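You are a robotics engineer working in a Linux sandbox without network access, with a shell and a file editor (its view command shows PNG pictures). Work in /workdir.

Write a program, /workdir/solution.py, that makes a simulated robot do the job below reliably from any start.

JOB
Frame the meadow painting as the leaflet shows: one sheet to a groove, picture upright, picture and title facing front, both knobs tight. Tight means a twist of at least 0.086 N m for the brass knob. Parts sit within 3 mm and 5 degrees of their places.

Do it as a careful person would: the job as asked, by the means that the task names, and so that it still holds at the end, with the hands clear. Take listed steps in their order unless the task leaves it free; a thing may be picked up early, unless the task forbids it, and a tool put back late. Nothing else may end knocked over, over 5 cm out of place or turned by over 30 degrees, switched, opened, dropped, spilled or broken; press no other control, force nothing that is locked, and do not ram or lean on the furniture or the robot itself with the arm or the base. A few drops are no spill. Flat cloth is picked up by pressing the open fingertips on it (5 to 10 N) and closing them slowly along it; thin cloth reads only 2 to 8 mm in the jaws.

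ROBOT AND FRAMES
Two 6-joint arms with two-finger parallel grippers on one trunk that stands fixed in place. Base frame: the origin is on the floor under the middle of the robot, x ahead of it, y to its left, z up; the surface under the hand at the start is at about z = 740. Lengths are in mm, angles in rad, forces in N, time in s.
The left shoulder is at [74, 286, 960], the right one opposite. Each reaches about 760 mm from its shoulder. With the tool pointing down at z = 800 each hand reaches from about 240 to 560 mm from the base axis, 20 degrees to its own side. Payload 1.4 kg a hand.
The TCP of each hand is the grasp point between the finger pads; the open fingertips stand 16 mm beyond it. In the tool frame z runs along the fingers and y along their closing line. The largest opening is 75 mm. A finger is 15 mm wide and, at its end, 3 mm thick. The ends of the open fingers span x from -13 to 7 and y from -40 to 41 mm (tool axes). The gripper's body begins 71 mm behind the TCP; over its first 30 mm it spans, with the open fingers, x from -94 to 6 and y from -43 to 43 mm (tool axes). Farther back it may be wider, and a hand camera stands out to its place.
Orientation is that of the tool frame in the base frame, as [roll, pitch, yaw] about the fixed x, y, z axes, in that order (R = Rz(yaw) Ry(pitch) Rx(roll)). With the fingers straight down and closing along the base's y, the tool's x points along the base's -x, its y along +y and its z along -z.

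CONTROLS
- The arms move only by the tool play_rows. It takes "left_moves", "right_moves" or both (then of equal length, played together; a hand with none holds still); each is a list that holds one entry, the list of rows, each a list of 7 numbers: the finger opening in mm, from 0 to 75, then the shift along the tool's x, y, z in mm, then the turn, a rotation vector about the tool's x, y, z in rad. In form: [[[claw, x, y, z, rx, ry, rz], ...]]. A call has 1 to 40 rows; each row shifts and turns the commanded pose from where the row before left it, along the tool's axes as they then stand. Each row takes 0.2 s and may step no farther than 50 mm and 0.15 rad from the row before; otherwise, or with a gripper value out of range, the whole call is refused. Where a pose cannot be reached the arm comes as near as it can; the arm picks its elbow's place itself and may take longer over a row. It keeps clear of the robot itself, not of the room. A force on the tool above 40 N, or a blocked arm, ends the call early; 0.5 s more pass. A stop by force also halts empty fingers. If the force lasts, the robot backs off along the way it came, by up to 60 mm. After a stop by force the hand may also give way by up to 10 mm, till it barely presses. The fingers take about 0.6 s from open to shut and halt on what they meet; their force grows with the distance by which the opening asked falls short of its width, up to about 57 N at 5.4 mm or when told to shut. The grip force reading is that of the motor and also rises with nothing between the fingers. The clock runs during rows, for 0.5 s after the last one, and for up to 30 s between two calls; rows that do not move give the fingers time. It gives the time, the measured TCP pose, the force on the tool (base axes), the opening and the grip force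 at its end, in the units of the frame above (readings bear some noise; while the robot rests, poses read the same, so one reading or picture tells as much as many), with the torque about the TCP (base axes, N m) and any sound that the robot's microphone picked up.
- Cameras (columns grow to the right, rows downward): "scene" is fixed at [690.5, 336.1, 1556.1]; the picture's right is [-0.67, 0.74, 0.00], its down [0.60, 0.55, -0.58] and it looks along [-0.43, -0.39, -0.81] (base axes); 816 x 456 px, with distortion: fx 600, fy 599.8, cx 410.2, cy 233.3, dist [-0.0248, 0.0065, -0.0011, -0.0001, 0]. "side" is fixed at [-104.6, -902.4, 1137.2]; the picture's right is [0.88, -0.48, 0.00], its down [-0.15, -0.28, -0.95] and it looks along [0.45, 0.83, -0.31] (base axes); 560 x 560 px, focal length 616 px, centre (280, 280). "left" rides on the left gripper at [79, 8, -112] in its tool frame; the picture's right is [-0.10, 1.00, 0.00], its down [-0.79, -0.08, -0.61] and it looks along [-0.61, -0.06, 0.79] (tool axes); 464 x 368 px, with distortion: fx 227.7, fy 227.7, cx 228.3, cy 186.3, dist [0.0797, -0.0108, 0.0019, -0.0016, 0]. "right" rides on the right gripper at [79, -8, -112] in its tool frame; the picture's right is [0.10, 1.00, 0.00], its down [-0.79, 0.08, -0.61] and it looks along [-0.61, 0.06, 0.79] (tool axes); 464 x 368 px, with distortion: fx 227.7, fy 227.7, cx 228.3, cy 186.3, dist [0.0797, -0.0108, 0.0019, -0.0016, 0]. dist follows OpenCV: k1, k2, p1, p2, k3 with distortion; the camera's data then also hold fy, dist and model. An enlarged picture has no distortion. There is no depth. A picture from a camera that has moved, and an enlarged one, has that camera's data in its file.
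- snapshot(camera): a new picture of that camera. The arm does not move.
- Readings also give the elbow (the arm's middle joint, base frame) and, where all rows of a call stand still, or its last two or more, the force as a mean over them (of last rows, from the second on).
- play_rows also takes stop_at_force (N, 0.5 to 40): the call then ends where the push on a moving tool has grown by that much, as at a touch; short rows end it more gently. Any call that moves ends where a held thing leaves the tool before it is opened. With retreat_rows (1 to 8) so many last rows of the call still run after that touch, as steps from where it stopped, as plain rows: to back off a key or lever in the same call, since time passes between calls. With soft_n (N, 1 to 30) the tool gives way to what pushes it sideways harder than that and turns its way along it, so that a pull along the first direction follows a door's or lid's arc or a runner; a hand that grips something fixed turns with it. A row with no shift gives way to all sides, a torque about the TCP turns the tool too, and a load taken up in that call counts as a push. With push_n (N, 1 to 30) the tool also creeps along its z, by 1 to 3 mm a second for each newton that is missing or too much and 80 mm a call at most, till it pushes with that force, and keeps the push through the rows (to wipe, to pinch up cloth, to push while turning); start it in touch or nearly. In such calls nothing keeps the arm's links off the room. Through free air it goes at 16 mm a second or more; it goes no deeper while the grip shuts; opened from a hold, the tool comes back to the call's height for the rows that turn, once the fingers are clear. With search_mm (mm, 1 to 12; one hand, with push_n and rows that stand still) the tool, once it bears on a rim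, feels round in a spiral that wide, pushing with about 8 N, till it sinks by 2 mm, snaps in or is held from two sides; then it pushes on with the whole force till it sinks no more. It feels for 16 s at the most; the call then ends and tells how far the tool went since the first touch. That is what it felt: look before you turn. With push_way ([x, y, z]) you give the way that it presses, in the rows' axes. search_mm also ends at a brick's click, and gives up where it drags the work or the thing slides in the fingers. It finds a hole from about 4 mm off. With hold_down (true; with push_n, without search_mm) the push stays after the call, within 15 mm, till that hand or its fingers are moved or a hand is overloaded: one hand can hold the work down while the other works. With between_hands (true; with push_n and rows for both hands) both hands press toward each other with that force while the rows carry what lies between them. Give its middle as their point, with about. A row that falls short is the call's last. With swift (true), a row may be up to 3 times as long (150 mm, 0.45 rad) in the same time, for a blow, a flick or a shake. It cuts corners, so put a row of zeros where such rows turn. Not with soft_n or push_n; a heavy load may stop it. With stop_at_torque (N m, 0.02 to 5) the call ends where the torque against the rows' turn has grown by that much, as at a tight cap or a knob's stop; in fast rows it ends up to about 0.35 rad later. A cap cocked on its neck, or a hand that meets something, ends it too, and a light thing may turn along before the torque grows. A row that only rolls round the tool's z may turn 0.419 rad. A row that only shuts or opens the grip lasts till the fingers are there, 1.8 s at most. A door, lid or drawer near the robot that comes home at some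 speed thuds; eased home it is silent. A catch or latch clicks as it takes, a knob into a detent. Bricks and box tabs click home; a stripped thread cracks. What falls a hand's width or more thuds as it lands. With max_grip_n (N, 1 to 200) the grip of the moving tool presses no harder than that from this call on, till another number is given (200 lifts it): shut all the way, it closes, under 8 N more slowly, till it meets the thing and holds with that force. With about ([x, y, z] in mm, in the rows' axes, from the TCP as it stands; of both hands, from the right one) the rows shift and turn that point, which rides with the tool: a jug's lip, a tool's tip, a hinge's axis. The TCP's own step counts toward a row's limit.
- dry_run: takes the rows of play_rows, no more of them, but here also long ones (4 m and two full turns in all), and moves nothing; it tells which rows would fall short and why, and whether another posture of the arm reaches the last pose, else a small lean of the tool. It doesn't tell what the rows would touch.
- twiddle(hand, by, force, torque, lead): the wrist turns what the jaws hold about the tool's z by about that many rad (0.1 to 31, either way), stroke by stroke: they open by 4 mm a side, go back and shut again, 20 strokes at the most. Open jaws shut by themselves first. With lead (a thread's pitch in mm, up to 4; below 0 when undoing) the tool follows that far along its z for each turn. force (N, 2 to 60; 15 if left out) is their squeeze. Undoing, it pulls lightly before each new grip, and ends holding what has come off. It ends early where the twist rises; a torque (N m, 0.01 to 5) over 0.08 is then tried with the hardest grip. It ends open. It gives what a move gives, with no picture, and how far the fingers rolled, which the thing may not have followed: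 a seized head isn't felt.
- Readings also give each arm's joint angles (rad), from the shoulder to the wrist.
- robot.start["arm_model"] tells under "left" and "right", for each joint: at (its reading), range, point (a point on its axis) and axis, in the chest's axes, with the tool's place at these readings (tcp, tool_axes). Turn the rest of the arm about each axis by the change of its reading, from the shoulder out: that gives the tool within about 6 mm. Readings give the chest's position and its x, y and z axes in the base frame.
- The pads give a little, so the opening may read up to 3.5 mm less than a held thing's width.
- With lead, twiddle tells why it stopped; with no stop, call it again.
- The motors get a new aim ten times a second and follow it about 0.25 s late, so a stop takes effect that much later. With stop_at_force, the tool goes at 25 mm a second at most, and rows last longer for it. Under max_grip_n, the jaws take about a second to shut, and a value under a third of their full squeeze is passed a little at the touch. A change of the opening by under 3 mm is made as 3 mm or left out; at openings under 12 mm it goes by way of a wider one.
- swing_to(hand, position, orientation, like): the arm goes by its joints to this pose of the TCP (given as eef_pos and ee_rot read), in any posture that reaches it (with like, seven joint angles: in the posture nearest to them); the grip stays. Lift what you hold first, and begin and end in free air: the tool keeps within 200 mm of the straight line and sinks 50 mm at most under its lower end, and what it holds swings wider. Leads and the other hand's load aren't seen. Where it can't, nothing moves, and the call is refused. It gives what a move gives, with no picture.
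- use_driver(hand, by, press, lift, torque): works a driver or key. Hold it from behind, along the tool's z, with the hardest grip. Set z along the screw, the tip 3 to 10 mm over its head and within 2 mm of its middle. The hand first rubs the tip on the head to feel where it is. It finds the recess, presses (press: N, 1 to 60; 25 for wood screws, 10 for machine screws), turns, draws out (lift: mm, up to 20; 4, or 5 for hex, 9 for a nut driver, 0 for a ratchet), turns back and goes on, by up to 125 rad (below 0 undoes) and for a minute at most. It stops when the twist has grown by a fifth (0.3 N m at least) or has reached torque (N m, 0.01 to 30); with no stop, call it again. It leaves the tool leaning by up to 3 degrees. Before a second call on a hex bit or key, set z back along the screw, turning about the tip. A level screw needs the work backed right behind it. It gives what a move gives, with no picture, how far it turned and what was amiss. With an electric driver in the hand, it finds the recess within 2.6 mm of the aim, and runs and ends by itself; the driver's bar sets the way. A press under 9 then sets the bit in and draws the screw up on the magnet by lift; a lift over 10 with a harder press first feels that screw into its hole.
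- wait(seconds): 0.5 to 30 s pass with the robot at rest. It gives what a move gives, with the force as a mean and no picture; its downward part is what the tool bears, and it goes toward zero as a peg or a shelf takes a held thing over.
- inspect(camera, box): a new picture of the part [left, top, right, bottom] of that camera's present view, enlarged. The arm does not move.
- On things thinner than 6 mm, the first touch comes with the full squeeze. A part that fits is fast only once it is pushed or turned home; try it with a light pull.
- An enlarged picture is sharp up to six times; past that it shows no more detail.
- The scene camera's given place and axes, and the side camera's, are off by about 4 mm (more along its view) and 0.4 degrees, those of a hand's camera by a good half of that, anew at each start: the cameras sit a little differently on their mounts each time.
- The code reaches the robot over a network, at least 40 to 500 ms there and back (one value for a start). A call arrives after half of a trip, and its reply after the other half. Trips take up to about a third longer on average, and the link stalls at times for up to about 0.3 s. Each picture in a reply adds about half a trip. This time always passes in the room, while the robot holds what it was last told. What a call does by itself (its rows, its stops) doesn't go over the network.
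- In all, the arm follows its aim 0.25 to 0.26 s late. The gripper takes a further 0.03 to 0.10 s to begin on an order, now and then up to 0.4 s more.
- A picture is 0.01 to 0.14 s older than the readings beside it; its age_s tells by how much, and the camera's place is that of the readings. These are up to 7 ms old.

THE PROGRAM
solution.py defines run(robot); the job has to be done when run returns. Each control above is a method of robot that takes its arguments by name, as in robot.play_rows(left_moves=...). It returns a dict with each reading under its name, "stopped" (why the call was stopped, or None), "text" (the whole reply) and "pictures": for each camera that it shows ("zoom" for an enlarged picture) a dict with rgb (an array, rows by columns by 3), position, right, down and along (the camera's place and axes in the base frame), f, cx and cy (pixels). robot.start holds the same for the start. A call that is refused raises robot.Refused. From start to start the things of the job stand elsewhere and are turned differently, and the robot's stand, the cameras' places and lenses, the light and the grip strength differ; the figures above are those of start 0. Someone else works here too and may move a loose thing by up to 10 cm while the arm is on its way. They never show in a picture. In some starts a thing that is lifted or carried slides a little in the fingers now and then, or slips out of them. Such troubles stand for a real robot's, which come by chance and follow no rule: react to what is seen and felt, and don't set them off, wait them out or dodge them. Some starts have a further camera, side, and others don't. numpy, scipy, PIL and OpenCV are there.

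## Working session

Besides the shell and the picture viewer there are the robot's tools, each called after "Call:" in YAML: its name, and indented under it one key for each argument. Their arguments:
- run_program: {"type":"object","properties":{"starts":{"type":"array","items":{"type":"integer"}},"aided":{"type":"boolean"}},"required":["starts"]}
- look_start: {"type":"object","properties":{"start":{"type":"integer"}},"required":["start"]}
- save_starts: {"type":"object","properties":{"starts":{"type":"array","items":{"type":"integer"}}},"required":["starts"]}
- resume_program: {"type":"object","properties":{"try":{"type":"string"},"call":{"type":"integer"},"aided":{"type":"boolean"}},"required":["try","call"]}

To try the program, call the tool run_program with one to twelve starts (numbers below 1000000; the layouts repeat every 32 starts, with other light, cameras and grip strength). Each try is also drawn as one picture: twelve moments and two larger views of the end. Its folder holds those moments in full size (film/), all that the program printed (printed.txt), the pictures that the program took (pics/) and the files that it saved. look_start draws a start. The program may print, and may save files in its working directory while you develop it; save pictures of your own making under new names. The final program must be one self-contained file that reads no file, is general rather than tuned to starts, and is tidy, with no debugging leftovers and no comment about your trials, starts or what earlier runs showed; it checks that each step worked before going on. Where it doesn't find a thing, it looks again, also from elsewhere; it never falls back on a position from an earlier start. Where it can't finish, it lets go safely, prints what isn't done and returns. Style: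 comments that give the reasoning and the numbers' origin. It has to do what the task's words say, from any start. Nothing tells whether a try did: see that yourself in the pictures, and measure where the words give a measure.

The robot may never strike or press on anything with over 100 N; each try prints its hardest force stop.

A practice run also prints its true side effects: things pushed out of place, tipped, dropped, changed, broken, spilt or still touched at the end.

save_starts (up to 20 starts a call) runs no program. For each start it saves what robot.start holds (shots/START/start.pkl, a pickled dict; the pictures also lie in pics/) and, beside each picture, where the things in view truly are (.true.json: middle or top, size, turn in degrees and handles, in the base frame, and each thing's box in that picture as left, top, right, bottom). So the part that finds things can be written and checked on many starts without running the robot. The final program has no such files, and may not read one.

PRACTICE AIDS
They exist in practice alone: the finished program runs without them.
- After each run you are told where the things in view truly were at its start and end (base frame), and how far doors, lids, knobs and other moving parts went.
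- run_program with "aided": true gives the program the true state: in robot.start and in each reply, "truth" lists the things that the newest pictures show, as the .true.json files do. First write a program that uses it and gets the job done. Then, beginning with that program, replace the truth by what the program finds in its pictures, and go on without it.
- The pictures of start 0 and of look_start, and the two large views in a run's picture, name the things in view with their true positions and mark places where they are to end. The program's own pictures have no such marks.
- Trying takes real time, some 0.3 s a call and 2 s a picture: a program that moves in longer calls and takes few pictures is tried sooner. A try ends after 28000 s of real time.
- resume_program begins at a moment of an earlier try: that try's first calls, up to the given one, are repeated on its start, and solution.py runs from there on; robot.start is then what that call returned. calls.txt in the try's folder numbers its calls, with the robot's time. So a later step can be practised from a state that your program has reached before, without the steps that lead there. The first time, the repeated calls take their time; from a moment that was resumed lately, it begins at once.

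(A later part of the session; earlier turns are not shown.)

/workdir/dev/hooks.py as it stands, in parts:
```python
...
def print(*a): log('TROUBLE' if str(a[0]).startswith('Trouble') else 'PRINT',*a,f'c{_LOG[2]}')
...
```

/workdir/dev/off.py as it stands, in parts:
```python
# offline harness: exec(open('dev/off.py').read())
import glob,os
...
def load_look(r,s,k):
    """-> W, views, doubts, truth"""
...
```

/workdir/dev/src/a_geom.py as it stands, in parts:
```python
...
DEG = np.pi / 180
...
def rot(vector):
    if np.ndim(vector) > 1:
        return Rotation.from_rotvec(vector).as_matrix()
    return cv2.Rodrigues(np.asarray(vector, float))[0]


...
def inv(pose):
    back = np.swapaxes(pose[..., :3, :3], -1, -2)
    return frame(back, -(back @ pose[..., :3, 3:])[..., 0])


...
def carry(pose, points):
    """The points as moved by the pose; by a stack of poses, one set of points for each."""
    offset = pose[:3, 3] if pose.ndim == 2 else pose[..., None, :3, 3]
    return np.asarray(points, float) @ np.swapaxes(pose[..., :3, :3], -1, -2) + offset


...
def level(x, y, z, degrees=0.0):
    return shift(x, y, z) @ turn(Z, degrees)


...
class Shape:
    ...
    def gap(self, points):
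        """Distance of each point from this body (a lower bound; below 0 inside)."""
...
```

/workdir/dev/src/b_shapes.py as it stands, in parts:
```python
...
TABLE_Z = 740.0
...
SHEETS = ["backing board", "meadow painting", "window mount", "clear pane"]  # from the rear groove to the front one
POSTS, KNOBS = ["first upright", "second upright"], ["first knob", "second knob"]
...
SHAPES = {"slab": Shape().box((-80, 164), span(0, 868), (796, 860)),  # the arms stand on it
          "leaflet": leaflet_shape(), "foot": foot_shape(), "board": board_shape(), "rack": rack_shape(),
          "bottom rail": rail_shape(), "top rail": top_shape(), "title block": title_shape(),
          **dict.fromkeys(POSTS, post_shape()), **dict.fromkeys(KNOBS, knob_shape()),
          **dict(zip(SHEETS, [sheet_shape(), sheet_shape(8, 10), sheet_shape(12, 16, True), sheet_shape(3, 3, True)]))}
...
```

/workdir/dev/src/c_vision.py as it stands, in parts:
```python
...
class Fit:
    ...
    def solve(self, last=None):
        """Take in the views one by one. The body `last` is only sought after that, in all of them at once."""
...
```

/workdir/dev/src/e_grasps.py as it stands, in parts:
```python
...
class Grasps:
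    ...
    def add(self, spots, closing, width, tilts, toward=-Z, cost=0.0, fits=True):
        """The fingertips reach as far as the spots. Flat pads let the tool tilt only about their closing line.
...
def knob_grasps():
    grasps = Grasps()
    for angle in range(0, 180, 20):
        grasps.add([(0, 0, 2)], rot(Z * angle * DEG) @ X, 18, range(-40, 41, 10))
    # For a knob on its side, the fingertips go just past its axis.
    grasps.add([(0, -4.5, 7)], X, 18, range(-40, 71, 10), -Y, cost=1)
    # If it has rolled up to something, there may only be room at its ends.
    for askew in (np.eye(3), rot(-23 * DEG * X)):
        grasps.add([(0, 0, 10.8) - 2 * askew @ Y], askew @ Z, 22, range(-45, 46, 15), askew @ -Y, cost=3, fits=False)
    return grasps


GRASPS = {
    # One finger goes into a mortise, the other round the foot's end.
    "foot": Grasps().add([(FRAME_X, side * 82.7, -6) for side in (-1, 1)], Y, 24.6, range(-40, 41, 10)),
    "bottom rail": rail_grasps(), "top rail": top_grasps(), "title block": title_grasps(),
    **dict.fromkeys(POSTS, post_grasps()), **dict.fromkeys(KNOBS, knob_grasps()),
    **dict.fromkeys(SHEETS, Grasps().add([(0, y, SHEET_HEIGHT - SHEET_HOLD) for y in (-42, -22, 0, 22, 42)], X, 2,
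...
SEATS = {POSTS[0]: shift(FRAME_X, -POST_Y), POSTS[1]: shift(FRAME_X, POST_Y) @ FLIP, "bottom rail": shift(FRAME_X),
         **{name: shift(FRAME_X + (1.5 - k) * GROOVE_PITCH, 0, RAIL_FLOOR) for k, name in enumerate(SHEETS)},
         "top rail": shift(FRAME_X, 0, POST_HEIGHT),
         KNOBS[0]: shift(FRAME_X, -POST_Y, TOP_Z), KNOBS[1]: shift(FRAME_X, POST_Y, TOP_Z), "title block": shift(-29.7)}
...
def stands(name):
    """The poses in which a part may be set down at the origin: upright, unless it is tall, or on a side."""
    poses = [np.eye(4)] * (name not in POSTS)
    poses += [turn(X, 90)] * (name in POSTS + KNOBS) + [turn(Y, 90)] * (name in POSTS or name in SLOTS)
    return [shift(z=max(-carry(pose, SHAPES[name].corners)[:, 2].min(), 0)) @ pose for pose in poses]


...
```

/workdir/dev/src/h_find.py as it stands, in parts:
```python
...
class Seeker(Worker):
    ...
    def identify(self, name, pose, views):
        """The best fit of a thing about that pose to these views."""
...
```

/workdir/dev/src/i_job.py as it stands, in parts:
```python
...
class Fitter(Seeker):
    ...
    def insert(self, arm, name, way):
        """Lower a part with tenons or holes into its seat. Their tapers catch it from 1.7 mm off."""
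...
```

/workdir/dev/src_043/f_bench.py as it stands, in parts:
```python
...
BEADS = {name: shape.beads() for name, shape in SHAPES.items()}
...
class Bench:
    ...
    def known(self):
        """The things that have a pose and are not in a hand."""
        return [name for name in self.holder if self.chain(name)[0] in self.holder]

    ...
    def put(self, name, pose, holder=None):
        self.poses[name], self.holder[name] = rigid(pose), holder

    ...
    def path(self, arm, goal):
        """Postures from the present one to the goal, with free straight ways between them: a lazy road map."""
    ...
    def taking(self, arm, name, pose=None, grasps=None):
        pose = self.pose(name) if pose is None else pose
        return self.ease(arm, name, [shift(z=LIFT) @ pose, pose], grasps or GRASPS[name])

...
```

```bash
cd /workdir && . dev/env && cat > dev/t_k3.py <<'E'
exec(open('dev/off.py').read())
for s,k,t in((33,32,90),(36,20,111),(39,22,90),(43,25,113),(47,31,113)):
    W,views,doubts,now=load_look('044',s,k);name=KNOBS[0];W.lost.add(name);fit=W.identify(name,W.pose(name),views);W.put(name,fit[name]);W.lost.clear()
    for n in POSTS+['top rail','bottom rail']: W.put(n,SEATS[n],'foot')
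    for n in SHEETS: W.put(n,SEATS[n],'foot')
    P=W.pose(name);print(s,k,P[:3,3].round(),P[:3,2].round(2),[(b,(inv(W.pose(b))@P)[:3,3].round(),(inv(W.pose(b))@P)[:3,2].round(2)) for b in W.known() if b!=name and SHAPES[b].gap(carry(inv(W.pose(b))@P,BEADS[name])).min()<15])
    G=GRASPS[name]
    for a in W.arms.values():
        room=a.room(a.solve(P@G.tools));e=W.taking(a,name)
        print('  ',a.hand,'reach',(room>0.05).sum(),'best',np.sort(e)[-3:].round(2),np.argsort(e)[-3:])
        if e.max()>0:
            for st in stands(name):
                pose=level(330,-200 if a.hand=='right' else 200,TABLE_Z,0)@st
                print('     set',[round(float(np.minimum(e,W.taking(a,name,level(*pose[:2,3],TABLE_Z,ang)@st)).max()),2) for ang in range(0,360,60)])
E
timeout 550 python dev/t_k3.py
```

```text
33 32 [422. -29. 769.] [ 0.76  0.65 -0.02] [('meadow painting', array([-26.,   5.,  -7.]), array([ 0.74,  0.67, -0.02])), ('window mount', array([-20.,   5.,  -7.]), array([ 0.74,  0.67, -0.02])), ('clear pane', array([-14.,   5.,  -7.]), array([ 0.74,  0.67, -0.02])), ('foot', array([-9.,  5.,  7.]), array([ 0.74,  0.67, -0.02])), ('bottom rail', array([-23.,   5.,   7.]), array([ 0.74,  0.67, -0.02]))]
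   left reach 27 best [-0.83 -0.36 -0.24] [182 107  98]
   right reach 31 best [-2.11 -0.6  -0.22] [208 213 199]
36 20 [416. -40. 753.] [-0.85  0.4  -0.35] [('board', array([ -2., 147.,  -8.]), array([-0.78,  0.52, -0.35])), ('foot', array([ -13., -107.,   -9.]), array([-0.85,  0.41, -0.35]))]
   left reach 32 best [-0.28 -0.14 -0.1 ] [133  27 188]
   right reach 35 best [-0.23 -0.23 -0.11] [172 184 134]
39 22 [ 300. -195.  752.] [-0.87  0.27 -0.42] [('board', array([-32., 145.,  -9.]), array([-0.86,  0.3 , -0.42]))]
   left reach 20 best [0.05 1.   1.  ] [211 212 213]
     set [-0.99, -1.29, -0.66, -2.22, -2.12, -1.08]
     set [-0.16, -0.84, -0.62, -0.72, -0.03, -0.67]
   right reach 38 best [1. 1. 1.] [203 204 205]
     set [-0.8, -0.63, -2.21, -0.66, -0.72, -0.81]
     set [-0.91, -0.27, -1.46, -0.03, -0.26, -0.62]
43 25 [ 365. -178.  752.] [ 0.39  0.84 -0.39] [('board', array([-23., 142.,  -9.]), array([ 0.4 ,  0.83, -0.39])), ('foot', array([ -59., -112.,  -10.]), array([ 0.37,  0.85, -0.39]))]
   left reach 23 best [-0.26 -0.24 -0.2 ] [ 11 185 170]
   right reach 20 best [-0.38 -0.08 -0.03] [196 208 195]
47 31 [ 507. -277.  752.] [-0.5  -0.78 -0.38] [('board', array([ 49., 151.,  -9.]), array([-0.32, -0.87, -0.38]))]
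   left reach 0 best [-5.15 -5.15 -5.15] [211 212 213]
   right reach 32 best [-0.19 -0.19 -0.08] [ 10 184 164]
```

```bash
cd /workdir && . dev/env && python - <<'E'
import sys
sys.path.insert(0,'dev');from sub import sub
sub('e_grasps.py','''    grasps.add([(0, -4.5, 7)], X, 18, range(-40, 71, 10), -Y, cost=1)
    # If it has rolled up to something, there may only be room at its ends.
    for askew in (np.eye(3), rot(-23 * DEG * X)):
        grasps.add([(0, 0, 10.8) - 2 * askew @ Y], askew @ Z, 22, range(-45, 46, 15), askew @ -Y, cost=3, fits=False)
    return grasps
''','''    return grasps.add([(0, -4.5, 7)], X, 18, range(-40, 71, 10), -Y, cost=1)
''')
E
cat dev/src/c_vision.py
```

```text
# ---------------------------------------------------------------------------
# Seeing: the edges of the shapes are fitted to the edges in the pictures
# ---------------------------------------------------------------------------

EDGE_FLOOR = 1.6  # tone per pixel; the wood's grain stays under it
EDGE_TRUST = 0.5  # weight of an edge point; neighbours share their errors, so it counts as 1.4 pixels of noise
CREASE = 0.4  # an edge within a body's outline has its own colour on both sides, so it is faint and counts less
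BINS = 12  # edges are sorted by direction


class Lens:
    """A camera without distortion, and its pose."""

    def __init__(self, data):
        # OpenCV counts from the middle of the first pixel, the cameras from its corner.
        self.f, self.middle = data["f"], np.array([data["cx"], data["cy"]]) - 0.5
        self.size, axes = np.array(data["rgb"].shape[1::-1]), np.c_[data["right"], data["down"], data["along"]]
        self.pose = frame(Rotation.from_matrix(axes).as_matrix(), data["position"])

    def at(self, pose):
        moved = copy.copy(self)
        moved.pose = pose
        return moved

    def pixels(self, points):
        """Where points show that are given in the camera's frame."""
        return self.middle + self.f * points[..., :2] / np.maximum(points[..., 2:], 1.0)

    def shows(self, points):
        pixels = self.pixels(points)
        return np.all((pixels >= 3) & (pixels <= self.size - 4), axis=-1) & (points[..., 2] > 0)


def gradients(tone):
    smooth = cv2.GaussianBlur(tone, (0, 0), 0.7)
    return np.array([cv2.Sobel(smooth, cv2.CV_32F, *way) / 8 for way in ((1, 0), (0, 1))])


class Picture(Lens):
    """One picture, freed of distortion."""

    def __init__(self, data):
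        super().__init__(data)
        self.rgb = np.ascontiguousarray(data["rgb"])
        if "dist" in data:
            def matrix(fy):
                return np.array([[self.f, 0, self.middle[0]], [0, fy, self.middle[1]], [0, 0, 1]])
            maps = cv2.initUndistortRectifyMap(matrix(data["fy"]), np.asarray(data["dist"], float), None,
                                               matrix(self.f), self.rgb.shape[1::-1], cv2.CV_32FC1)
            self.rgb = cv2.remap(self.rgb, *maps, cv2.INTER_CUBIC, borderMode=cv2.BORDER_REPLICATE)
        # The root of the brightness gives edges in the shade the same weight as those in the light.
        self.tone = cv2.GaussianBlur(np.sqrt(self.rgb.astype(np.float32) * 255), (0, 0), 0.8)
        self.explained = np.zeros(self.rgb.shape[:2], np.uint8)  # where edges do not count in a search

    def sample(self, pixels):
        pixels = pixels.astype(np.float32)
        return cv2.remap(self.tone, pixels[..., 0], pixels[..., 1], cv2.INTER_LINEAR, borderMode=cv2.BORDER_REPLICATE)

    def unchanged(self, earlier):
        """1 away from the edges that an earlier picture's tone lacks. Soft shadows come and go, but have no edges."""
        present, change = (np.linalg.norm(gradients(tone), axis=(0, 3)) for tone in (self.tone, self.tone - earlier))
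        new = (np.minimum(present, change) > 2 * EDGE_FLOOR) & (change > present / 2)
        return 1 - cv2.dilate(new.astype(np.uint8), np.ones((5, 5)))

    def pass_over(self, mask, lens):
        """Leave out of searches what is marked in this mask of the lens's whole view."""
        scale = self.f / lens.f
        self.explained |= cv2.warpAffine(mask, np.c_[scale * np.eye(2), self.middle - scale * lens.middle], self.rgb.shape[1::-1])

    def distances(self):
        """For each direction of the normal, every pixel's distance from the next such edge; 255 outside."""
        gx, gy = gradients(self.tone)
        xx, yy, xy = (gx * gx).sum(2), (gy * gy).sum(2), (gx * gy).sum(2)
        angle = 0.5 * np.arctan2(2 * xy, xx - yy)
        strength = np.sqrt(xx + yy)
        floor = max(EDGE_FLOOR, 2.5 * float(np.median(strength)))
        dx, dy = ((strength * f(angle) * 50).astype(np.int16) for f in (np.cos, np.sin))
        found = cv2.Canny(dx, dy, floor * 50, floor * 100, L2gradient=True) > 255 * self.explained
        maps = []
        for k in range(BINS):
            alike = found & (np.cos(2 * (angle - k * np.pi / BINS)) > np.cos(2 * 16 * DEG))
            faint, firm = (np.minimum(cv2.distanceTransform((~edges).astype(np.uint8), cv2.DIST_L2, 3), 254)
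                           for edges in (alike, alike & (strength > 4 * floor)))
            # Faint lines are common and prove little, so even a hit on one counts as 1.3 pixels off.
            maps.append(np.pad(np.minimum(np.hypot(faint, 1.3), firm), 1, constant_values=255))
        return np.array(maps, np.float32)

    def nearness(self, u, v, angles, width):
        """1 for a pixel on an edge with a normal at that angle, a half if it is `width` off."""
        u, v = (np.clip(w + 1.5, 0, size + 1).astype(int) for w, size in zip((u, v), self.size))
        far = self.distances[np.round(angles / np.pi * BINS).astype(int) % BINS, v, u]
        # A point that has left the picture speaks neither for nor against.
        return np.where(far == 255, 0.2, 1 / (1 + (far / width) ** 2))


def place(poses, chain):
    """A chain is a list of poses and names of poses, each given in the frame of the one before."""
    pose = np.eye(4)
    for link in chain:
        pose = pose @ (poses[link] if isinstance(link, str) else link)
    return pose


class View:
    """A picture, the chain of its camera, the bodies to fit (name: shape, chain) and those that only hide."""

    def __init__(self, picture, camera, bodies, screens=()):
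        self.picture, self.camera, self.bodies, self.screens = picture, camera, bodies, list(screens)

    def trace(self, poses, spacing):
        """Pick points on all edges that this view should show."""
        picture, camera = self.picture, place(poses, self.camera)
        blockers = [(shape, inv(place(poses, chain)) @ camera, grow)
                    for group, grow in ((self.bodies.values(), -0.15), (self.screens, 0.6)) for shape, chain in group]
        seen, normals, bodies = [], [], []
        for k, (shape, to_body, _) in enumerate(blockers[:len(self.bodies)]):
            ends = carry(inv(to_body), shape.outline(to_body[:3, 3]))
            ends = ends[ends[..., 2].min(axis=1) > 15]
            way = np.diff(picture.pixels(ends), axis=1)[:, 0]
            length = np.linalg.norm(way, axis=1)
            counts = np.where(length < 1.5, 0, np.clip(np.round(length / spacing), 1, 400)).astype(int)
            index = np.repeat(np.arange(len(ends)), counts)
            part = ((np.arange(len(index)) - (counts.cumsum() - counts)[index] + 0.5) / counts[index])[:, None]
            # Spaced evenly in the picture, not along the edge.
            part = part * ends[index, 0, 2:] / (part * ends[index, 0, 2:] + (1 - part) * ends[index, 1, 2:])
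            seen.append(ends[index, 0] * (1 - part) + ends[index, 1] * part)
            normals.append(unit(way[index])[:, ::-1] * (1, -1))
            bodies.append(np.full(len(index), k))
        seen, normals, bodies = map(np.concatenate, (seen, normals, bodies))
        clear = picture.shows(seen)
        for blocker, to_body, grow in blockers:
            clear[clear] = ~blocker.hides(carry(to_body, seen[clear]), to_body[:3, 3], grow)
        self.seen, self.normals, bodies = seen[clear], normals[clear], bodies[clear]
        self.names, self.weights, self.points = np.array(list(self.bodies))[bodies], np.ones(len(bodies)), {}
        for k, (name, (shape, to_body, _)) in enumerate(zip(self.bodies, blockers)):
            own, aside = self.seen[bodies == k], 0.4 * np.pad(self.normals[bodies == k], ((0, 0), (0, 1)))
            within = [shape.hides(carry(to_body, 1.5 * (own + side * aside)), to_body[:3, 3], 0) for side in (-1, 1)]
            self.points[name], self.weights[bodies == k] = carry(to_body, own), np.where(within[0] & within[1], CREASE, 1)

    def project(self, poses):
        to_camera = inv(place(poses, self.camera))
        return self.picture.pixels(np.concatenate(
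            [carry(to_camera @ place(poses, chain), self.points[name]) for name, (_, chain) in self.bodies.items()]))

    def match(self, reach):
        """Offset along the normal from each traced point to the most fitting edge, and that edge's worth."""
        if not len(self.seen):
            return np.zeros(0), np.zeros(0)
        steps = np.arange(-2 * reach - 2, 2 * reach + 2.1, 0.5)
        across = self.picture.pixels(self.seen)[:, None] + steps[:, None] * self.normals[:, None]
        along = self.normals[:, None, ::-1] * (1, -1)
        tone = np.mean([self.picture.sample(across + t * along) for t in (-2, -1, 0, 1, 2)], axis=0)
        slope = np.linalg.norm(tone[:, 2:] - tone[:, :-2], axis=2)
        before, at, after = slope[:, :-2], slope[:, 1:-1], slope[:, 2:]
        steps = steps[2:-2]
        worth = at ** 2 / (at ** 2 + (2 * EDGE_FLOOR) ** 2)
        score = np.where((at >= before) & (at > after), worth * at ** 0.25, 0) * np.exp(-0.5 * (steps / reach) ** 2)
        row, best = np.arange(len(score)), score.argmax(axis=1)
        bend = np.minimum(before - 2 * at + after, -1e-6)[row, best]
        offset = steps[best] + 0.5 * np.clip(0.5 * (before - after)[row, best] / bend, -1, 1)
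        return offset, np.where(score[row, best] > 0, worth[row, best], 0)

    def insight(self, poses, name, spots, found=False):
        """For each spot, what this view tells of how one body lies to the others there, as an inverse covariance.

        That is by the edges that should show, or only by those that are `found` in the picture.
        """
        self.trace(poses, 4)
        # An edge fixes a body across the plane through itself and the eye; 10 mm of it do so to 0.4 mm.
        camera, weights = place(poses, self.camera), self.weights * 4 * self.seen[:, 2] / self.picture.f * 0.6
        planes = unit(np.c_[self.normals, -(self.normals * self.seen[:, :2]).sum(axis=1) / self.seen[:, 2]]) @ camera[:3, :3].T
        if found:
            weights = weights * lies_on(*self.match(1.2))
        weights = weights * np.exp(-0.5 * (cdist(spots, carry(camera, self.seen)) / 28) ** 2)
        doubts = [np.linalg.inv(np.einsum("sn,ni,nj->sij", weights * pick, planes, planes) + 1e-4 * np.eye(3))
                  for pick in (self.names == name, self.names != name)]
        return np.linalg.inv(sum(doubts) + 0.25 ** 2 * np.eye(3))  # the shapes are true to about 0.25 mm


def lies_on(offset, worth):
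    return (np.abs(offset) < 1.0) & (worth > 0.3)


class Fit:
    """Finds the free poses at which the views' bodies lie on the pictures' edges.

    `free` gives for each such pose the square root of its covariance, so that
    the unknowns z count in standard deviations and |z|^2 is their prior.
    """

    def __init__(self, poses, free, views):
        self.prior, self.views = poses, views
        self.free = {name: root[:, np.abs(root).any(axis=0)] for name, root in free.items()}
        ends = np.cumsum([0] + [root.shape[1] for root in self.free.values()])
        self.slots = {name: slice(a, b) for name, a, b in zip(self.free, ends, ends[1:])}
        self.z = np.zeros(ends[-1])
        self.covariance = np.eye(ends[-1])
        self.bodies = list(dict.fromkeys(name for view in views for name in view.bodies))
        self.count, self.total = dict.fromkeys(self.bodies, 0), dict.fromkeys(self.bodies, 0)  # points found and sought

    def __getitem__(self, name):
        return self.prior[name] @ twist(self.free[name] @ self.z[self.slots[name]]) if name in self.free else self.prior[name]

    def poses(self):
        return {name: self[name] for name in self.prior}

    def rates(self, view, spacing):
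        """Trace a view; how the pixels of its points move with z."""
        poses = self.poses()
        view.trace(poses, spacing)
        pixels = view.project(poses)
        rates = np.zeros((len(pixels), 2, len(self.z)))
        links = {link for chain in (view.camera, *(chain for _, chain in view.bodies.values()))
                 for link in chain if isinstance(link, str)}
        for name in links & set(self.free):
            for k, column in enumerate(self.free[name].T, self.slots[name].start):
                rates[..., k] = (view.project({**poses, name: poses[name] @ twist(1e-3 * column)}) - pixels) / 1e-3
        return rates

    def search(self, views, names, samples=3000):
        """Anneal a swarm of guesses for these bodies, from the doubt that is left down to about two pixels."""
        random, root, voters = np.random.default_rng(0), np.linalg.cholesky(self.covariance), []
        for view in views:
            rates = self.rates(view, 5) @ root
            # A small body gets as many votes as a large one.
            shares = sum((view.names == name) / max(view.weights[view.names == name].sum(), 1) for name in names)
            pick = random.random(len(rates)) < view.weights * shares * 300 / len(names) / len(views)
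            voters.append((view.picture, view.picture.pixels(view.seen[pick]), np.arctan2(*view.normals[pick].T[::-1]), rates[pick]))
        rates = np.concatenate([rates for *_, rates in voters])
        if len(rates) < 6:
            return
        _, sizes, modes = np.linalg.svd(rates.reshape(-1, len(self.z)) / np.sqrt(len(rates)), full_matrices=False)
        # Only the ways of moving that show in these pictures are tried.
        sizes, modes = sizes[:max(1, np.sum(sizes > 0.2))], modes[:max(1, np.sum(sizes > 0.2))]

        def scores(swarm, width):
            near = [picture.nearness(*(pixels[:, k] + swarm @ (modes @ moves[:, k].T) for k in (0, 1)), angles, width)
                    for picture, pixels, angles, moves in voters]
            return np.concatenate(near, axis=1).mean(axis=1) - 0.004 * (swarm ** 2).sum(axis=1)

        swarm = 1.2 * random.standard_normal((3 * samples, len(sizes))) * (np.arange(3 * samples) > 0)[:, None]
        width = max(2.0, sizes[0] / 7)
        for left in range(int(np.log(width / 1.5) / np.log(1.45)) + 2, -1, -1):
            ranked = swarm[np.argsort(-scores(swarm, width))]
            # Guesses that are nearly alike count once, so that rival solutions stay alive.
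            cells = np.round(ranked[:samples // 2] * sizes / (2 * width))
            best = ranked[np.sort(np.unique(cells, axis=0, return_index=True)[1])[:8 + 8 * left]]
            stride = np.minimum(0.6, width / np.maximum(sizes, 1e-6))
            noise = random.standard_normal((samples, len(sizes))) * stride * random.uniform(0.2, 1.2, (samples, 1))
            swarm = np.r_[best, best[random.integers(len(best), size=samples)] + noise]
            width = max(1.5, width / 1.45)
        self.z = self.z + root @ (best[0] @ modes)

    def refine(self, views, names, reaches=(3, 2, 1.5, 1.2)):
        """Robust Gauss-Newton steps on the distances from these bodies' points to the nearest edges."""
        for reach in reaches:
            rate = np.concatenate([np.einsum("nkd,nk->nd", self.rates(view, 6), view.normals) for view in views])
            offset, worth = np.concatenate([view.match(reach) for view in views], axis=1)
            bodies, step = np.concatenate([view.names for view in views]), np.zeros(len(self.z))
            trust = EDGE_TRUST * worth * np.concatenate([view.weights for view in views]) * np.isin(bodies, names)
            for _ in range(6):
                weight = trust / (1 + ((offset - rate @ step) / (0.5 * reach)) ** 2) ** 2
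                information = np.eye(len(step)) + rate.T @ (rate * weight[:, None])
                step = np.linalg.solve(information, rate.T @ (weight * offset) - self.z)
            self.z = self.z + step
        self.covariance = np.linalg.inv(information)
        self.rate, self.found = rate, lies_on(offset - rate @ step, worth)
        for name in names:
            self.count[name], self.total[name] = int(self.found[bodies == name].sum()), int((bodies == name).sum())
        return self

    def solve(self, last=None):
        """Take in the views one by one. The body `last` is only sought after that, in all of them at once."""
        first = [name for name in self.bodies if name != last]
        for k, view in enumerate(self.views if first else ()):
            self.search([view], first)
            if last or view is not self.views[-1]:
                self.refine(self.views[:k + 1], first, (3, 1.5))
        if last:
            self.search(self.views, [last])
        return self.refine(self.views, self.bodies)

    def support(self, *names):
        """The share of these bodies' edge points that were found."""
        return sum(self.count[name] for name in names) / max(1, sum(self.total[name] for name in names))

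    def score(self):
        """Each body earns up to 60 for the share of its edges that were found."""
        return sum(self.support(name) * min(count, 60) for name, count in self.count.items()) - 0.1 * self.z @ self.z

    def least_support(self, name):
        """The share found of the edges that hold a body in the direction where that share is lowest."""
        rate = self.rate[:, self.slots[name]][:, :3]
        return eigh(rate[self.found].T @ rate[self.found], rate.T @ rate + np.eye(3))[0][0]

    def evidence(self):
        """About the log of the odds for the fit: nine in ten true edge points are found, and three in ten false ones."""
        return sum(count - 2 * (self.total[name] - count) for name, count in self.count.items())

    def sees(self, *names):
        """Whether bodies are there. On floor boards, up to six in ten of a small one's points find some edge by chance."""
        return sum(self.count[name] for name in names) >= 15 and self.support(*names) > (0.55 if names[0] in FAINT else 0.7)

    def misses(self, *names, share=0.45):
        """Whether bodies should show and do not."""
        return sum(self.total[name] for name in names) >= 15 and self.support(*names) < share

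    def root(self, name):
        """Square root of the covariance that is left for a free pose."""
        slot = self.slots[name]
        return self.free[name] @ np.linalg.cholesky(self.covariance[slot, slot])
```

```bash
cd /workdir && cat dev/src/d_kin.py; cat dev/hooks.py | head -120
```

```text
# ---------------------------------------------------------------------------
# The arms: where the readings put a hand, and where it truly is
# ---------------------------------------------------------------------------

HANDS = ["left", "right"]
JOINTS = [0, 1, 3, 4, 5, 6]  # the readings list seven joints; the third is a dummy
LEVERS = np.array([450, 450, 350, 220, 180, 120])  # mm that the hand sweeps for a radian of each joint
STIFFNESS = np.array([80, 80, 80, 10, 10, 10])  # N m for a radian that a joint is held off its command
MASSES = np.array([0, 1.3, 1.0, 0.45, 0.4, 0.8])  # kg of each link; only the pattern of the sag rests on them

# What parts the true hand from its readings, as typical value and spread. The rows: the joints' zero (rad), their
# sag (rad per N m), their play (rad), the place of the arm's base, and the place of the camera on the hand.
FLAWS = np.array([np.zeros(6), np.array([0, 0.04, 0.04, 0.3, 0.5, 0]) * DEG,
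                  np.array([0, 0, 0, 0.18, 0.15, 0.1]) * DEG, [0, 0, 0, 0, -0.9 * DEG, 0], np.zeros(6)])
FLAW_SPREAD = np.array([np.array([1, 1, 1, 2.3, 2.3, 2.5]) * DEG, np.array([0, 0.03, 0.05, 0.12, 0.4, 0]) * DEG,
                        np.array([0, 0, 0, 0.05, 0.1, 0.1]) * DEG, np.diag(spread((8, 4, 3), (0.3, 0.5, 0.1))),
                        np.diag(spread((2, 2, 3.5), 0.25))])


def wrap(angle):
    return (angle + np.pi) % (2 * np.pi) - np.pi


@functools.lru_cache(maxsize=None)
def hand_balls(opening):
    """Balls (x, y, z, radius) that fill the hand; the radii hold a margin that grows away from the fingertips."""
    balls = []
    for z in (14.5, 10, 5, 0, -6, -13, -21, -30, -40, -51, -63):
        far, thick = (np.interp(-z, -FINGER[:, 0], FINGER[:, k]) for k in (1, 2))
        half = thick / 2
        for x in np.linspace(6 - half, far + half, int((6 - far) / (thick + 5)) + 2):
            balls += [(x, side * (opening / 2 + half), z, half + 0.8 + (14.5 - z) / 25) for side in (-1, 1)]
    balls += [(x, y, -78.5, 21) for x in (-82, -57, -32, -7) for y in (-29, -10, 10, 29)] + [(-84, 0, -100, 21)]
    balls += [(-44, 0, z, 36) for z in (-110, -140, -170)] + [(x, 0, -122, 17) for x in (0, 22, 44, 66)]
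    return np.array(balls + [(88, y, -125, 25) for y in (-10, 10)])


class Arm:
    """A turret, three joints in one upright plane, and a yaw and a roll joint whose axes meet."""

    def __init__(self, start, hand):
        model = start["arm_model"][hand]
        chest = frame(np.array(start["chest axes"]).T, start["chest position"])
        self.hand = hand
        self.at, self.range = np.array(model["at"])[JOINTS], np.array(model["range"])[JOINTS]
        self.points = carry(chest, np.array(model["point"])[JOINTS])
        self.axes = unit(np.array(model["axis"])[JOINTS] @ chest[:3, :3].T)
        self.tool = chest @ frame(Rotation.from_matrix(np.array(model["tool_axes"]).T).as_matrix(), model["tcp"])
        self.outward = np.cross(self.axes[1], Z)
        self.wrist = self.points[5] + self.axes[5] * ((self.points[4] - self.points[5]) @ self.axes[5])
        self.screws = frame(np.cross(np.eye(3), self.axes[:, None]), np.cross(self.points, self.axes))
        self.screws[:, 3, 3] = 0
        self.weights = np.r_[(self.points[:4] + self.points[1:5]) / 2, carry(self.tool, [(-44, 0, -166), (-30, 0, -90)])]
        # Balls that fill the links: number of the link, middle, radius.
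        yaw_motor = self.points[4] + 15 * unit(self.points[4] - self.wrist)
        self.limbs = ([(k, self.points[k] + part * (self.points[k + 1] - self.points[k]), 55)
                       for k in (1, 2) for part in (0, 0.25, 0.5, 0.75)] + [(2, self.points[3], 48), (3, yaw_motor, 48)])
        self.flaws = FLAWS
        self.slack = np.eye(4)  # what the last picture showed of the true pose beyond the flaws
        self.aim = self.reading(start)  # the commanded pose, from which the rows count
        self.joints = self.goal = self.inverse(self.aim)[0]  # as read and as last asked for
        self.trim = np.zeros(3)  # added to the command, against the joints' softness and friction
        self.trail = []  # the poses by which the hand came from free air to where it is
        self.ahead = []  # the postures that it is about to pass
        self.eye = inv(self.aim) @ Lens(start["pictures"][hand]).pose
        self.claw = self.opening = min(75, round(start[hand + "_gripper_width"]))  # as commanded and as read

    def reading(self, reply):
        return frame(Rotation.from_euler("xyz", reply[self.hand + "_ee_rot"]).as_matrix(), reply[self.hand + "_eef_pos"])

    def links(self, joints):
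        """How each link has moved from the model's own posture."""
        angle = (joints - self.at)[..., None, None]
        links = np.eye(4) + np.sin(angle) * self.screws + (1 - np.cos(angle)) * (self.screws @ self.screws)
        for k in range(1, 6):
            links[..., k, :, :] = links[..., k - 1, :, :] @ links[..., k, :, :]
        return links

    def forward(self, joints):
        """The tool's pose as it would be read."""
        return self.links(joints)[..., 5, :, :] @ self.tool

    def inverse(self, poses):
        """Joint angles (elbow up) for a stack of poses as read; NaN where a pose is out of reach."""
        moved = np.reshape(poses, (-1, 4, 4)) @ inv(self.tool)
        base, normal, yaw, roll = self.points[0], self.axes[1], self.axes[4], self.axes[5]
        wrist = moved[:, :3, :3] @ self.wrist + moved[:, :3, 3] - base
        swing = np.arctan2(wrist @ normal, wrist @ self.outward)
        back = rot(-swing[:, None] * Z)
        rest = back @ moved[:, :3, :3]

        def flat(vector):  # in the arm's plane, a joint's turn is a product of complex numbers
            return vector @ Z + 1j * (vector @ self.outward)

        straight = np.cross(yaw, normal) * np.sign(np.cross(yaw, normal) @ roll)
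        aside = np.cross(yaw, straight)
        lean_out = np.arcsin(np.clip(rest @ roll @ aside, -1, 1)) - np.arcsin(roll @ aside)
        pitch = np.angle(flat(rest @ roll) / flat(straight))
        upper, lower, palm = (flat(b - a) for a, b in zip(self.points[1:4], [*self.points[2:4], self.wrist]))
        reach = flat(np.einsum("nij,nj->ni", back, wrist)) - flat(self.points[1] - base) - palm * np.exp(1j * pitch)
        cosine = (np.abs(reach) ** 2 - abs(upper) ** 2 - abs(lower) ** 2) / (2 * abs(upper) * abs(lower))
        elbow = np.arccos(np.where(np.abs(cosine) < 1, cosine, np.nan)) - np.angle(lower / upper)
        shoulder = wrap(np.angle(reach) - np.angle(upper + lower * np.exp(1j * np.nan_to_num(elbow))))
        rest = rotvec(rot(-lean_out[:, None] * yaw) @ rot(-pitch[:, None] * normal) @ rest)
        turns = np.c_[swing * np.sign(self.axes[0, 2]), shoulder, elbow, pitch - shoulder - elbow, lean_out,
                      rest @ roll]
        middle = self.range.mean(axis=1)
        return middle + wrap(self.at + turns - middle)

    def room(self, joints):
        """How far (rad) the joints are from their nearest end; below 0 if past it or out of reach."""
        # A straight elbow and a wrist yawed all the way are singular, so these ends count as nearer.
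        low, high = self.range[:, 0] + (0, 0, 0.45, 0, 0.15, 0), self.range[:, 1] - (0, 0, 0, 0, 0.15, 0)
        return np.nan_to_num(np.minimum(joints - low, high - joints).min(axis=-1), nan=-1.0)

    def bend(self, joints, flaws):
        """By how much the true joints differ from their readings."""
        links = self.links(joints)
        points, weights = (np.einsum("...kij,kj->...ki", links[..., :3, :3], p) + links[..., :3, 3]
                           for p in (self.points, self.weights))
        axes = np.einsum("...kij,kj->...ki", links[..., :3, :3], self.axes)
        beyond = np.triu(np.ones((6, 6))) * MASSES
        moments = (beyond @ weights - beyond.sum(axis=1)[:, None] * points) / 1000
        torque = (np.cross(moments, -9.81 * Z) * axes).sum(axis=-1)
        return flaws[0] + flaws[1] * torque + flaws[2] * np.tanh(torque / 0.15)

    def stand(self, flaws):
        base = shift(*self.points[0])
        return base @ twist(flaws[3]) @ inv(base)

    def model(self, joints, flaws):
        """The tool's true pose, if the arm has these flaws."""
        return self.stand(flaws) @ self.forward(joints + self.bend(joints, flaws))

    def pose(self, joints=None):
        return self.slack @ self.model(self.joints if joints is None else joints, self.flaws)

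    def camera(self):
        """The camera's true pose in the tool's frame."""
        return self.eye @ twist(self.flaws[4])

    def solve(self, poses):
        """The joint readings at which the tool truly has these poses."""
        bent = self.inverse(inv(self.slack @ self.stand(self.flaws)) @ poses)
        joints = bent - self.bend(bent, self.flaws)
        return bent - self.bend(joints, self.flaws)

    def strain(self, point, force):
        """How far the joints have to be commanded past their present angles for that point of the tool to exert a force."""
        moves = carry(self.forward(self.joints + 1e-3 * np.eye(6)), [point])[:, 0] - carry(self.forward(self.joints), point)
        return moves @ force / STIFFNESS  # mm for a thousandth of a radian are metres for a radian

    def balls(self, joints, tool_balls):
        """Middles, for each posture, and radii of the balls on the links and on the tool."""
        links = self.stand(self.flaws) @ self.links(joints + self.bend(joints, self.flaws))
        limbs = np.stack([links[:, k, :3, :3] @ middle + links[:, k, :3, 3] for k, middle, _ in self.limbs], axis=1)
        middles = np.concatenate([limbs, carry(self.slack @ links[:, 5] @ self.tool, tool_balls[:, :3])], axis=1)
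        return middles, np.r_[[radius for _, _, radius in self.limbs], tool_balls[:, 3]]
# dev logging by wrapping methods
import builtins
_LOG=[None,0,0]
def log(*a):
    if _LOG[0] is None: _LOG[0]=open('trace.txt','w')
    builtins.print(*[f'{x:.2f}' if isinstance(x,float) else vec(x) if isinstance(x,np.ndarray) else x for x in a],file=_LOG[0],flush=True)
def save_fit(fit,tag):
    _LOG[1]+=1;cv2.imwrite(f'L{_LOG[1]:03d}.jpg',fit_image(fit,tag)[...,::-1],[1,85])
    log(f'  L{_LOG[1]:03d}',tag,show(fit))
def hook(cls,name,before=None,after=None):
    if not hasattr(cls,name): return
    old=getattr(cls,name)
    def new(self,*a,**k):
        if before: before(self,*a,**k)
        r=old(self,*a,**k)
        if after: after(self,r,*a,**k)
        return r
    setattr(cls,name,new)
def brief(x): return x.hand if isinstance(x,Arm) else x if isinstance(x,(str,int,float)) else ('tool'+vec(six(x.tools[0]).round().astype(int)) if isinstance(x,Grasps) and len(x.tools)==1 else '')
_TR={};_NOW={}
TNAME={'foot':'frame foot','board':'frame parts board','rack':'sheet rack','leaflet':'frame leaflet',**dict.fromkeys(POSTS,'frame upright'),**dict.fromkeys(KNOBS,'brass knob')}
TMID={'foot':(0,0,-11),'bottom rail':(0,0,5),'top rail':(0,0,10),'title block':(0,0,4),**dict.fromkeys(POSTS,(0,3,84.5)),**dict.fromkeys(KNOBS,(0,0,10.8)),**dict.fromkeys(SHEETS,(0,0,74))}
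def _truth(ts):
    for t in ts:
        old=_TR.setdefault(t['name'],[]);c=np.array(t['centre'])
        if old and min(np.linalg.norm(c-o) for o in old)>3 and t['name'] in('frame foot','sheet rack','frame parts board','frame leaflet'): log('  MOVED',t['name'],c,t['yaw'],t['tilt'],f'c{_LOG[2]}')
        if not old or min(np.linalg.norm(c-o) for o in old)>3: old.append(c)
    for n in {t['name'] for t in ts}:
        new=[t for t in ts if t['name']==n]
        _NOW[n]=new+[t for t in _NOW.get(n,[]) if n in('frame upright','brass knob') and len(new)<2 and np.linalg.norm(np.subtract(t['centre'],new[0]['centre']))>30][:1]
def truth_of(W,name):
    c=carry(W.pose(name),TMID.get(name,(SHAPES[name].corners.min(0)+SHAPES[name].corners.max(0))/2));ts=_NOW.get(TNAME.get(name,name))
    return c,ts and min(ts,key=lambda t:np.linalg.norm(c-t['centre']))
def truth_err(W,name,base='foot'):
    (c,t),(c0,t0)=truth_of(W,name),truth_of(W,base)
    if not(t and t0): return ''
    return f"err{vec(((c-t['centre'])-(c0-t0['centre']))@W.pose('foot')[:3,:3])} tilt{lean(W.pose(name)):.0f}/{t['tilt']}"
class Counter:
    def __init__(s,r): s._r=r;s.start=r.start;s.Refused=r.Refused
    def __getattr__(s,n):
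        f=getattr(s._r,n)
        def g(*a,**k):
            _LOG[2]+=1;r=f(*a,**k)
            if r.get('stopped'): log('  STOP',r['stopped'])
            for key in r:
                if 'sound' in key or 'hear' in key: log('  SOUND',r[key])
            if any(w in r.get('text','') for w in('thud','click','crack')): log('  SOUND',r['text'][-120:].replace('\n',' '))
            _truth(r.get('truth') or [])
            return r
        return g
_view=Worker.view
def _view2(s,camera,lens,names,eye=None):
    v=_view(s,camera,lens,names,eye);v.how=(camera,list(names),eye,{h:(a.joints,a.slack) for h,a in s.arms.items()});return v
Worker.view=_view2
def _match(s,fit,views,doubts):
    save_fit(fit,'+'.join(v.how[0][:2] for v in views))
    pics=[dict(how=v.how,png=cv2.imencode('.png',v.picture.rgb)[1],f=v.picture.f,middle=v.picture.middle,pose=v.picture.pose) for v in views]
    pickle.dump(({**get_state(s),'first':{}},doubts,pics,_NOW),open(f'L{_LOG[1]:03d}.pkl','wb'))
hook(Worker,'match',after=_match)
hook(Worker,'settle',after=lambda s,r,arm,pose,tol,point=(0,0,0),run_up=(),rounds=0:log('  settle',tol,carry(pose,point)-carry(arm.pose(),point),'trim',arm.trim,f'c{_LOG[2]}'))
hook(Worker,'sight',after=lambda s,r,arm,*a:log('  sight',arm.hand,*[f"{x[2]}{vec(six(inv(arm.pose()@arm.camera())@s.pose(x[2])@x[3]))}" for x in r]))
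def _flaws(s,r,*a):
    for a in s.arms.values(): log('flaws',a.hand,a.flaws[0]/DEG,a.flaws[3,:3],a.flaws[3,3:]/DEG,a.flaws[4,:3])
    log('bases',*[six(s.pose(n))[[0,1,5]] for n in('foot','board','rack')])
hook(Worker,'survey',after=_flaws)
for _n in ('take','hand_over','set_down','fit_part','insert','thread','let_go','park','screw','draw_foot','locate','withdraw','retreat','fetch_early','press','wiggle','finish'):
    hook(Fitter,_n,before=(lambda n:lambda s,*a,**k:log(n,*[brief(x) for x in (*a,*k.values())],f'c{_LOG[2]}'))(_n))
hook(Bench,'path',after=lambda s,r,arm,goal:r is None and log('  nopath',arm.hand,s.clearance(arm,np.array([arm.joints,goal]),s.tool_balls(arm),company=s.company(s.other(arm)))))
def _at(s,name):
    T=inv(s.site(name)@SEATS[name])@s.pose(name)
    return six(T@(FLIP if name.endswith('rail') and abs(heading(T))>90 else np.eye(4)))
hook(Fitter,'measure',after=lambda s,r,arm,name:log('    at',sh(name),_at(s,name),truth_err(s,name),f'c{_LOG[2]}'))
hook(Fitter,'check',after=lambda s,r,name:log('    sits',sh(name),_at(s,name),truth_err(s,name),f'c{_LOG[2]}'))
hook(Fitter,'lag',after=lambda s,r,arm,*a:log('  lag',float(r),arm.pose()[:3,3]-arm.pose(arm.goal)[:3,3],s.reply[arm.hand+'_contact_force']))
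hook(Fitter,'close_on',after=lambda s,r,arm,name,g:log('  width',s.reply[arm.hand+'_gripper_width'],'of',g.widths[0],s.reply[arm.hand+'_grip_force'],six(s.poses[name]@g.tools[0])))
def load_state(robot,blob):
    import base64,zlib
    ds=[pickle.loads(zlib.decompress(base64.b64decode(b))) for b in blob]
    d,n=min(ds,key=lambda e:sum(np.abs(np.array(robot.start[h+'_joint angles'])[JOINTS]-e[0]['arms'][h]['joints']).sum() for h in HANDS));_LOG[2]=n
    W=set_state(d,robot)
    if 'lenses' not in d:
        W.lenses={}
        for c in('scene','side','left','right'):
            try: W.lenses[c]=Lens(robot.snapshot(camera=c)['pictures'][c])
            except robot.Refused: pass
        W.fixed=[c for c in W.lenses if c not in HANDS];W.overview()
    return W
def save_state(W,tag):
    pickle.dump((get_state(W),_LOG[2]),open(f'state_{_LOG[2]}.pkl','wb'));log('STATE',tag,'call',_LOG[2],f'cpu{time.process_time():.0f}')
hook(Fitter,'knob_gap',after=lambda s,r,arm,name:log('    gap',float(r),truth_err(s,name,'top rail')))
hook(Fitter,'above',after=lambda s,r,*a:log('  above',float(r)))
def _tq(s,r,arm,*a,**k):
    if arm.claw==0 and not s.things(arm.hand) and abs(arm.opening-17)<4: log('    tq',s.reply[arm.hand+'_grip_force'],s.reply[arm.hand+'_ft_torque'][2])
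hook(Worker,'glide',after=_tq)
hook(Fitter,'bring',before=lambda s,name:save_state(s,name))
def _err(s,name):
    c,t=truth_of(s,name);P=s.pose(name)
    return f"{c.round()} h{heading(P):.0f} lean{lean(P):.0f} truth {t and (t['centre'],t['yaw']+90,t['tilt'])}"
hook(Seeker,'confirm',after=lambda s,r,name,pose,again=1:log('  confirm',name,r,six(pose.astype(float)).round(),'->',_err(s,name),s.holder[name],f'c{_LOG[2]}'))
hook(Seeker,'suspects',after=lambda s,r,name,middle,*ov:r and log('  suspects',middle[:2].round(),*[f"{l:.2f}@{p[0,3]:.0f},{p[1,3]:.0f}" for l,p in r[:3]]))
hook(Worker,'survey',before=lambda s:[log('scan',n,_err(s,n)) for n in LARGE])
hook(Seeker,'overview',after=lambda s,r:log('  slab',six(s.poses['slab']),'foot-truth',truth_of(s,'foot')[1] and truth_of(s,'foot')[0]-truth_of(s,'foot')[1]['centre']))
_CF=[]
hook(Seeker,'identify',after=lambda s,r,name,*a:_CF.append(r))
def _cf(s,r,name,pose,again=1):
    if _CF: f=_CF.pop();_match(s,f,f.views,{name:spread(3,5)});log('    least',float(f.least_support(name)),'at',carry(f[name],SHAPES[name].centroid).round(),s.room_for(name,f[name]))
hook(Seeker,'confirm',after=_cf)
def print(*a): log('TROUBLE' if str(a[0]).startswith('Trouble') else 'PRINT',*a,f'c{_LOG[2]}')
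Fitter.persist.__kwdefaults__['tries']=5
_run=run
def run(robot):
    import traceback,builtins
    R=Counter(robot);_truth(robot.start.get('truth') or [])
    try:
        if 'STATE' in globals() and robot.start['time_s']>1: dev_resume(load_state(R,STATE))
        else: dev_main(R)
    except Exception as e: log('FAILED',*traceback.format_exc().split('\n')[-9:]);builtins.print('crash',repr(e)[:150])
    log('END',f'c{_LOG[2]}',f'cpu{time.process_time():.0f}')
def dev_main(R): _run(R)
def dev_resume(W):
```

```bash
cd /workdir && . dev/env && cat dev/src/[a-z]_*.py > /tmp/f.py && awk 'length>125{print FILENAME": "FNR": "length}' dev/src/*.py | wc -l && awk 'length>120' /tmp/f.py | wc -l && awk 'length>130{print FILENAME": "FNR": "$0}' dev/src/*.py; python -m pyflakes /tmp/f.py 2>&1 | head; python - <<'E'
import ast,re,collections
src=open('/tmp/f.py').read();t=ast.parse(src)
defs=[n.name for n in ast.walk(t) if isinstance(n,(ast.FunctionDef,ast.ClassDef))]+[x.id for n in t.body if isinstance(n,ast.Assign) for tt in n.targets for x in ast.walk(tt) if isinstance(x,ast.Name)]
for d in sorted(set(defs)):
    if len(re.findall(r'\b'+d+r'\b',src))<2: print('unused',d)
attrs={n.attr for n in ast.walk(t) if isinstance(n,ast.Attribute) and isinstance(n.ctx,ast.Store)}
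for a in attrs:
    if not any(isinstance(n,ast.Attribute) and n.attr==a and isinstance(n.ctx,ast.Load) for n in ast.walk(t)): print('attr',a)
E
sed -n 120,140p dev/hooks.py
```

```text
27
63
dev/src/c_vision.py: 231:             voters.append((view.picture, view.picture.pixels(view.seen[pick]), np.arctan2(*view.normals[pick].T[::-1]), rates[pick]))
dev/src/f_bench.py: 165:             turned = Grasps(frame(rot(np.arange(0, -360, -10)[:, None] * DEG * Z)) @ hold.tools, *np.tile([hold.widths, [0], [1]], 36))
dev/src/f_bench.py: 249:                 best = max(best, (min(setting[pick], later.best_hold(name, pose)[0]), holds[pick], pose), key=lambda plan: plan[0])
dev/src/g_worker.py: 315:         known = [np.divide(arm.flaws - FLAWS, FLAW_SPREAD, out=np.zeros_like(FLAWS), where=FLAW_SPREAD > 0) for arm in self.arms.values()]
dev/src/h_find.py: 59:                 share = max(picture.shows(carry(inv(picture.pose) @ fit[name], BEADS[name])).mean() for picture in pictures.values())
dev/src/h_find.py: 101:         poses = np.tile((frame(rot(turns[:, None] * DEG * Z))[:, None] @ lying_poses).astype(np.float32), (len(spots), 1, 1, 1, 1))
dev/src/h_find.py: 217:         if again and fit.sees(*fit.bodies) and np.linalg.norm(carry(fit[name], shape.centroid) - carry(pose, shape.centroid)) > 20:
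dev/src/i_job.py: 398:         eases = {arm: np.minimum(self.taking(arm, "foot"), self.ease(arm, "foot", way, GRASPS["foot"])) for arm in self.arms.values()}
python3.13: No module named pyflakes
def dev_resume(W):
    for name in SEATS:
        if W.holder[name]!='foot' or name in KNOBS and W.poses[name][2,3]>TOP_Z+1: W.persist(W.bring,name)
    for a in W.arms.values(): W.finish(a)
    print(W.undone())
hook(Seeker,'locate_held',after=lambda s,r,name:log('  REFOUND',name,carry(inv(s.poses[name]),(-2,0,9)),_err(s,name)))
```

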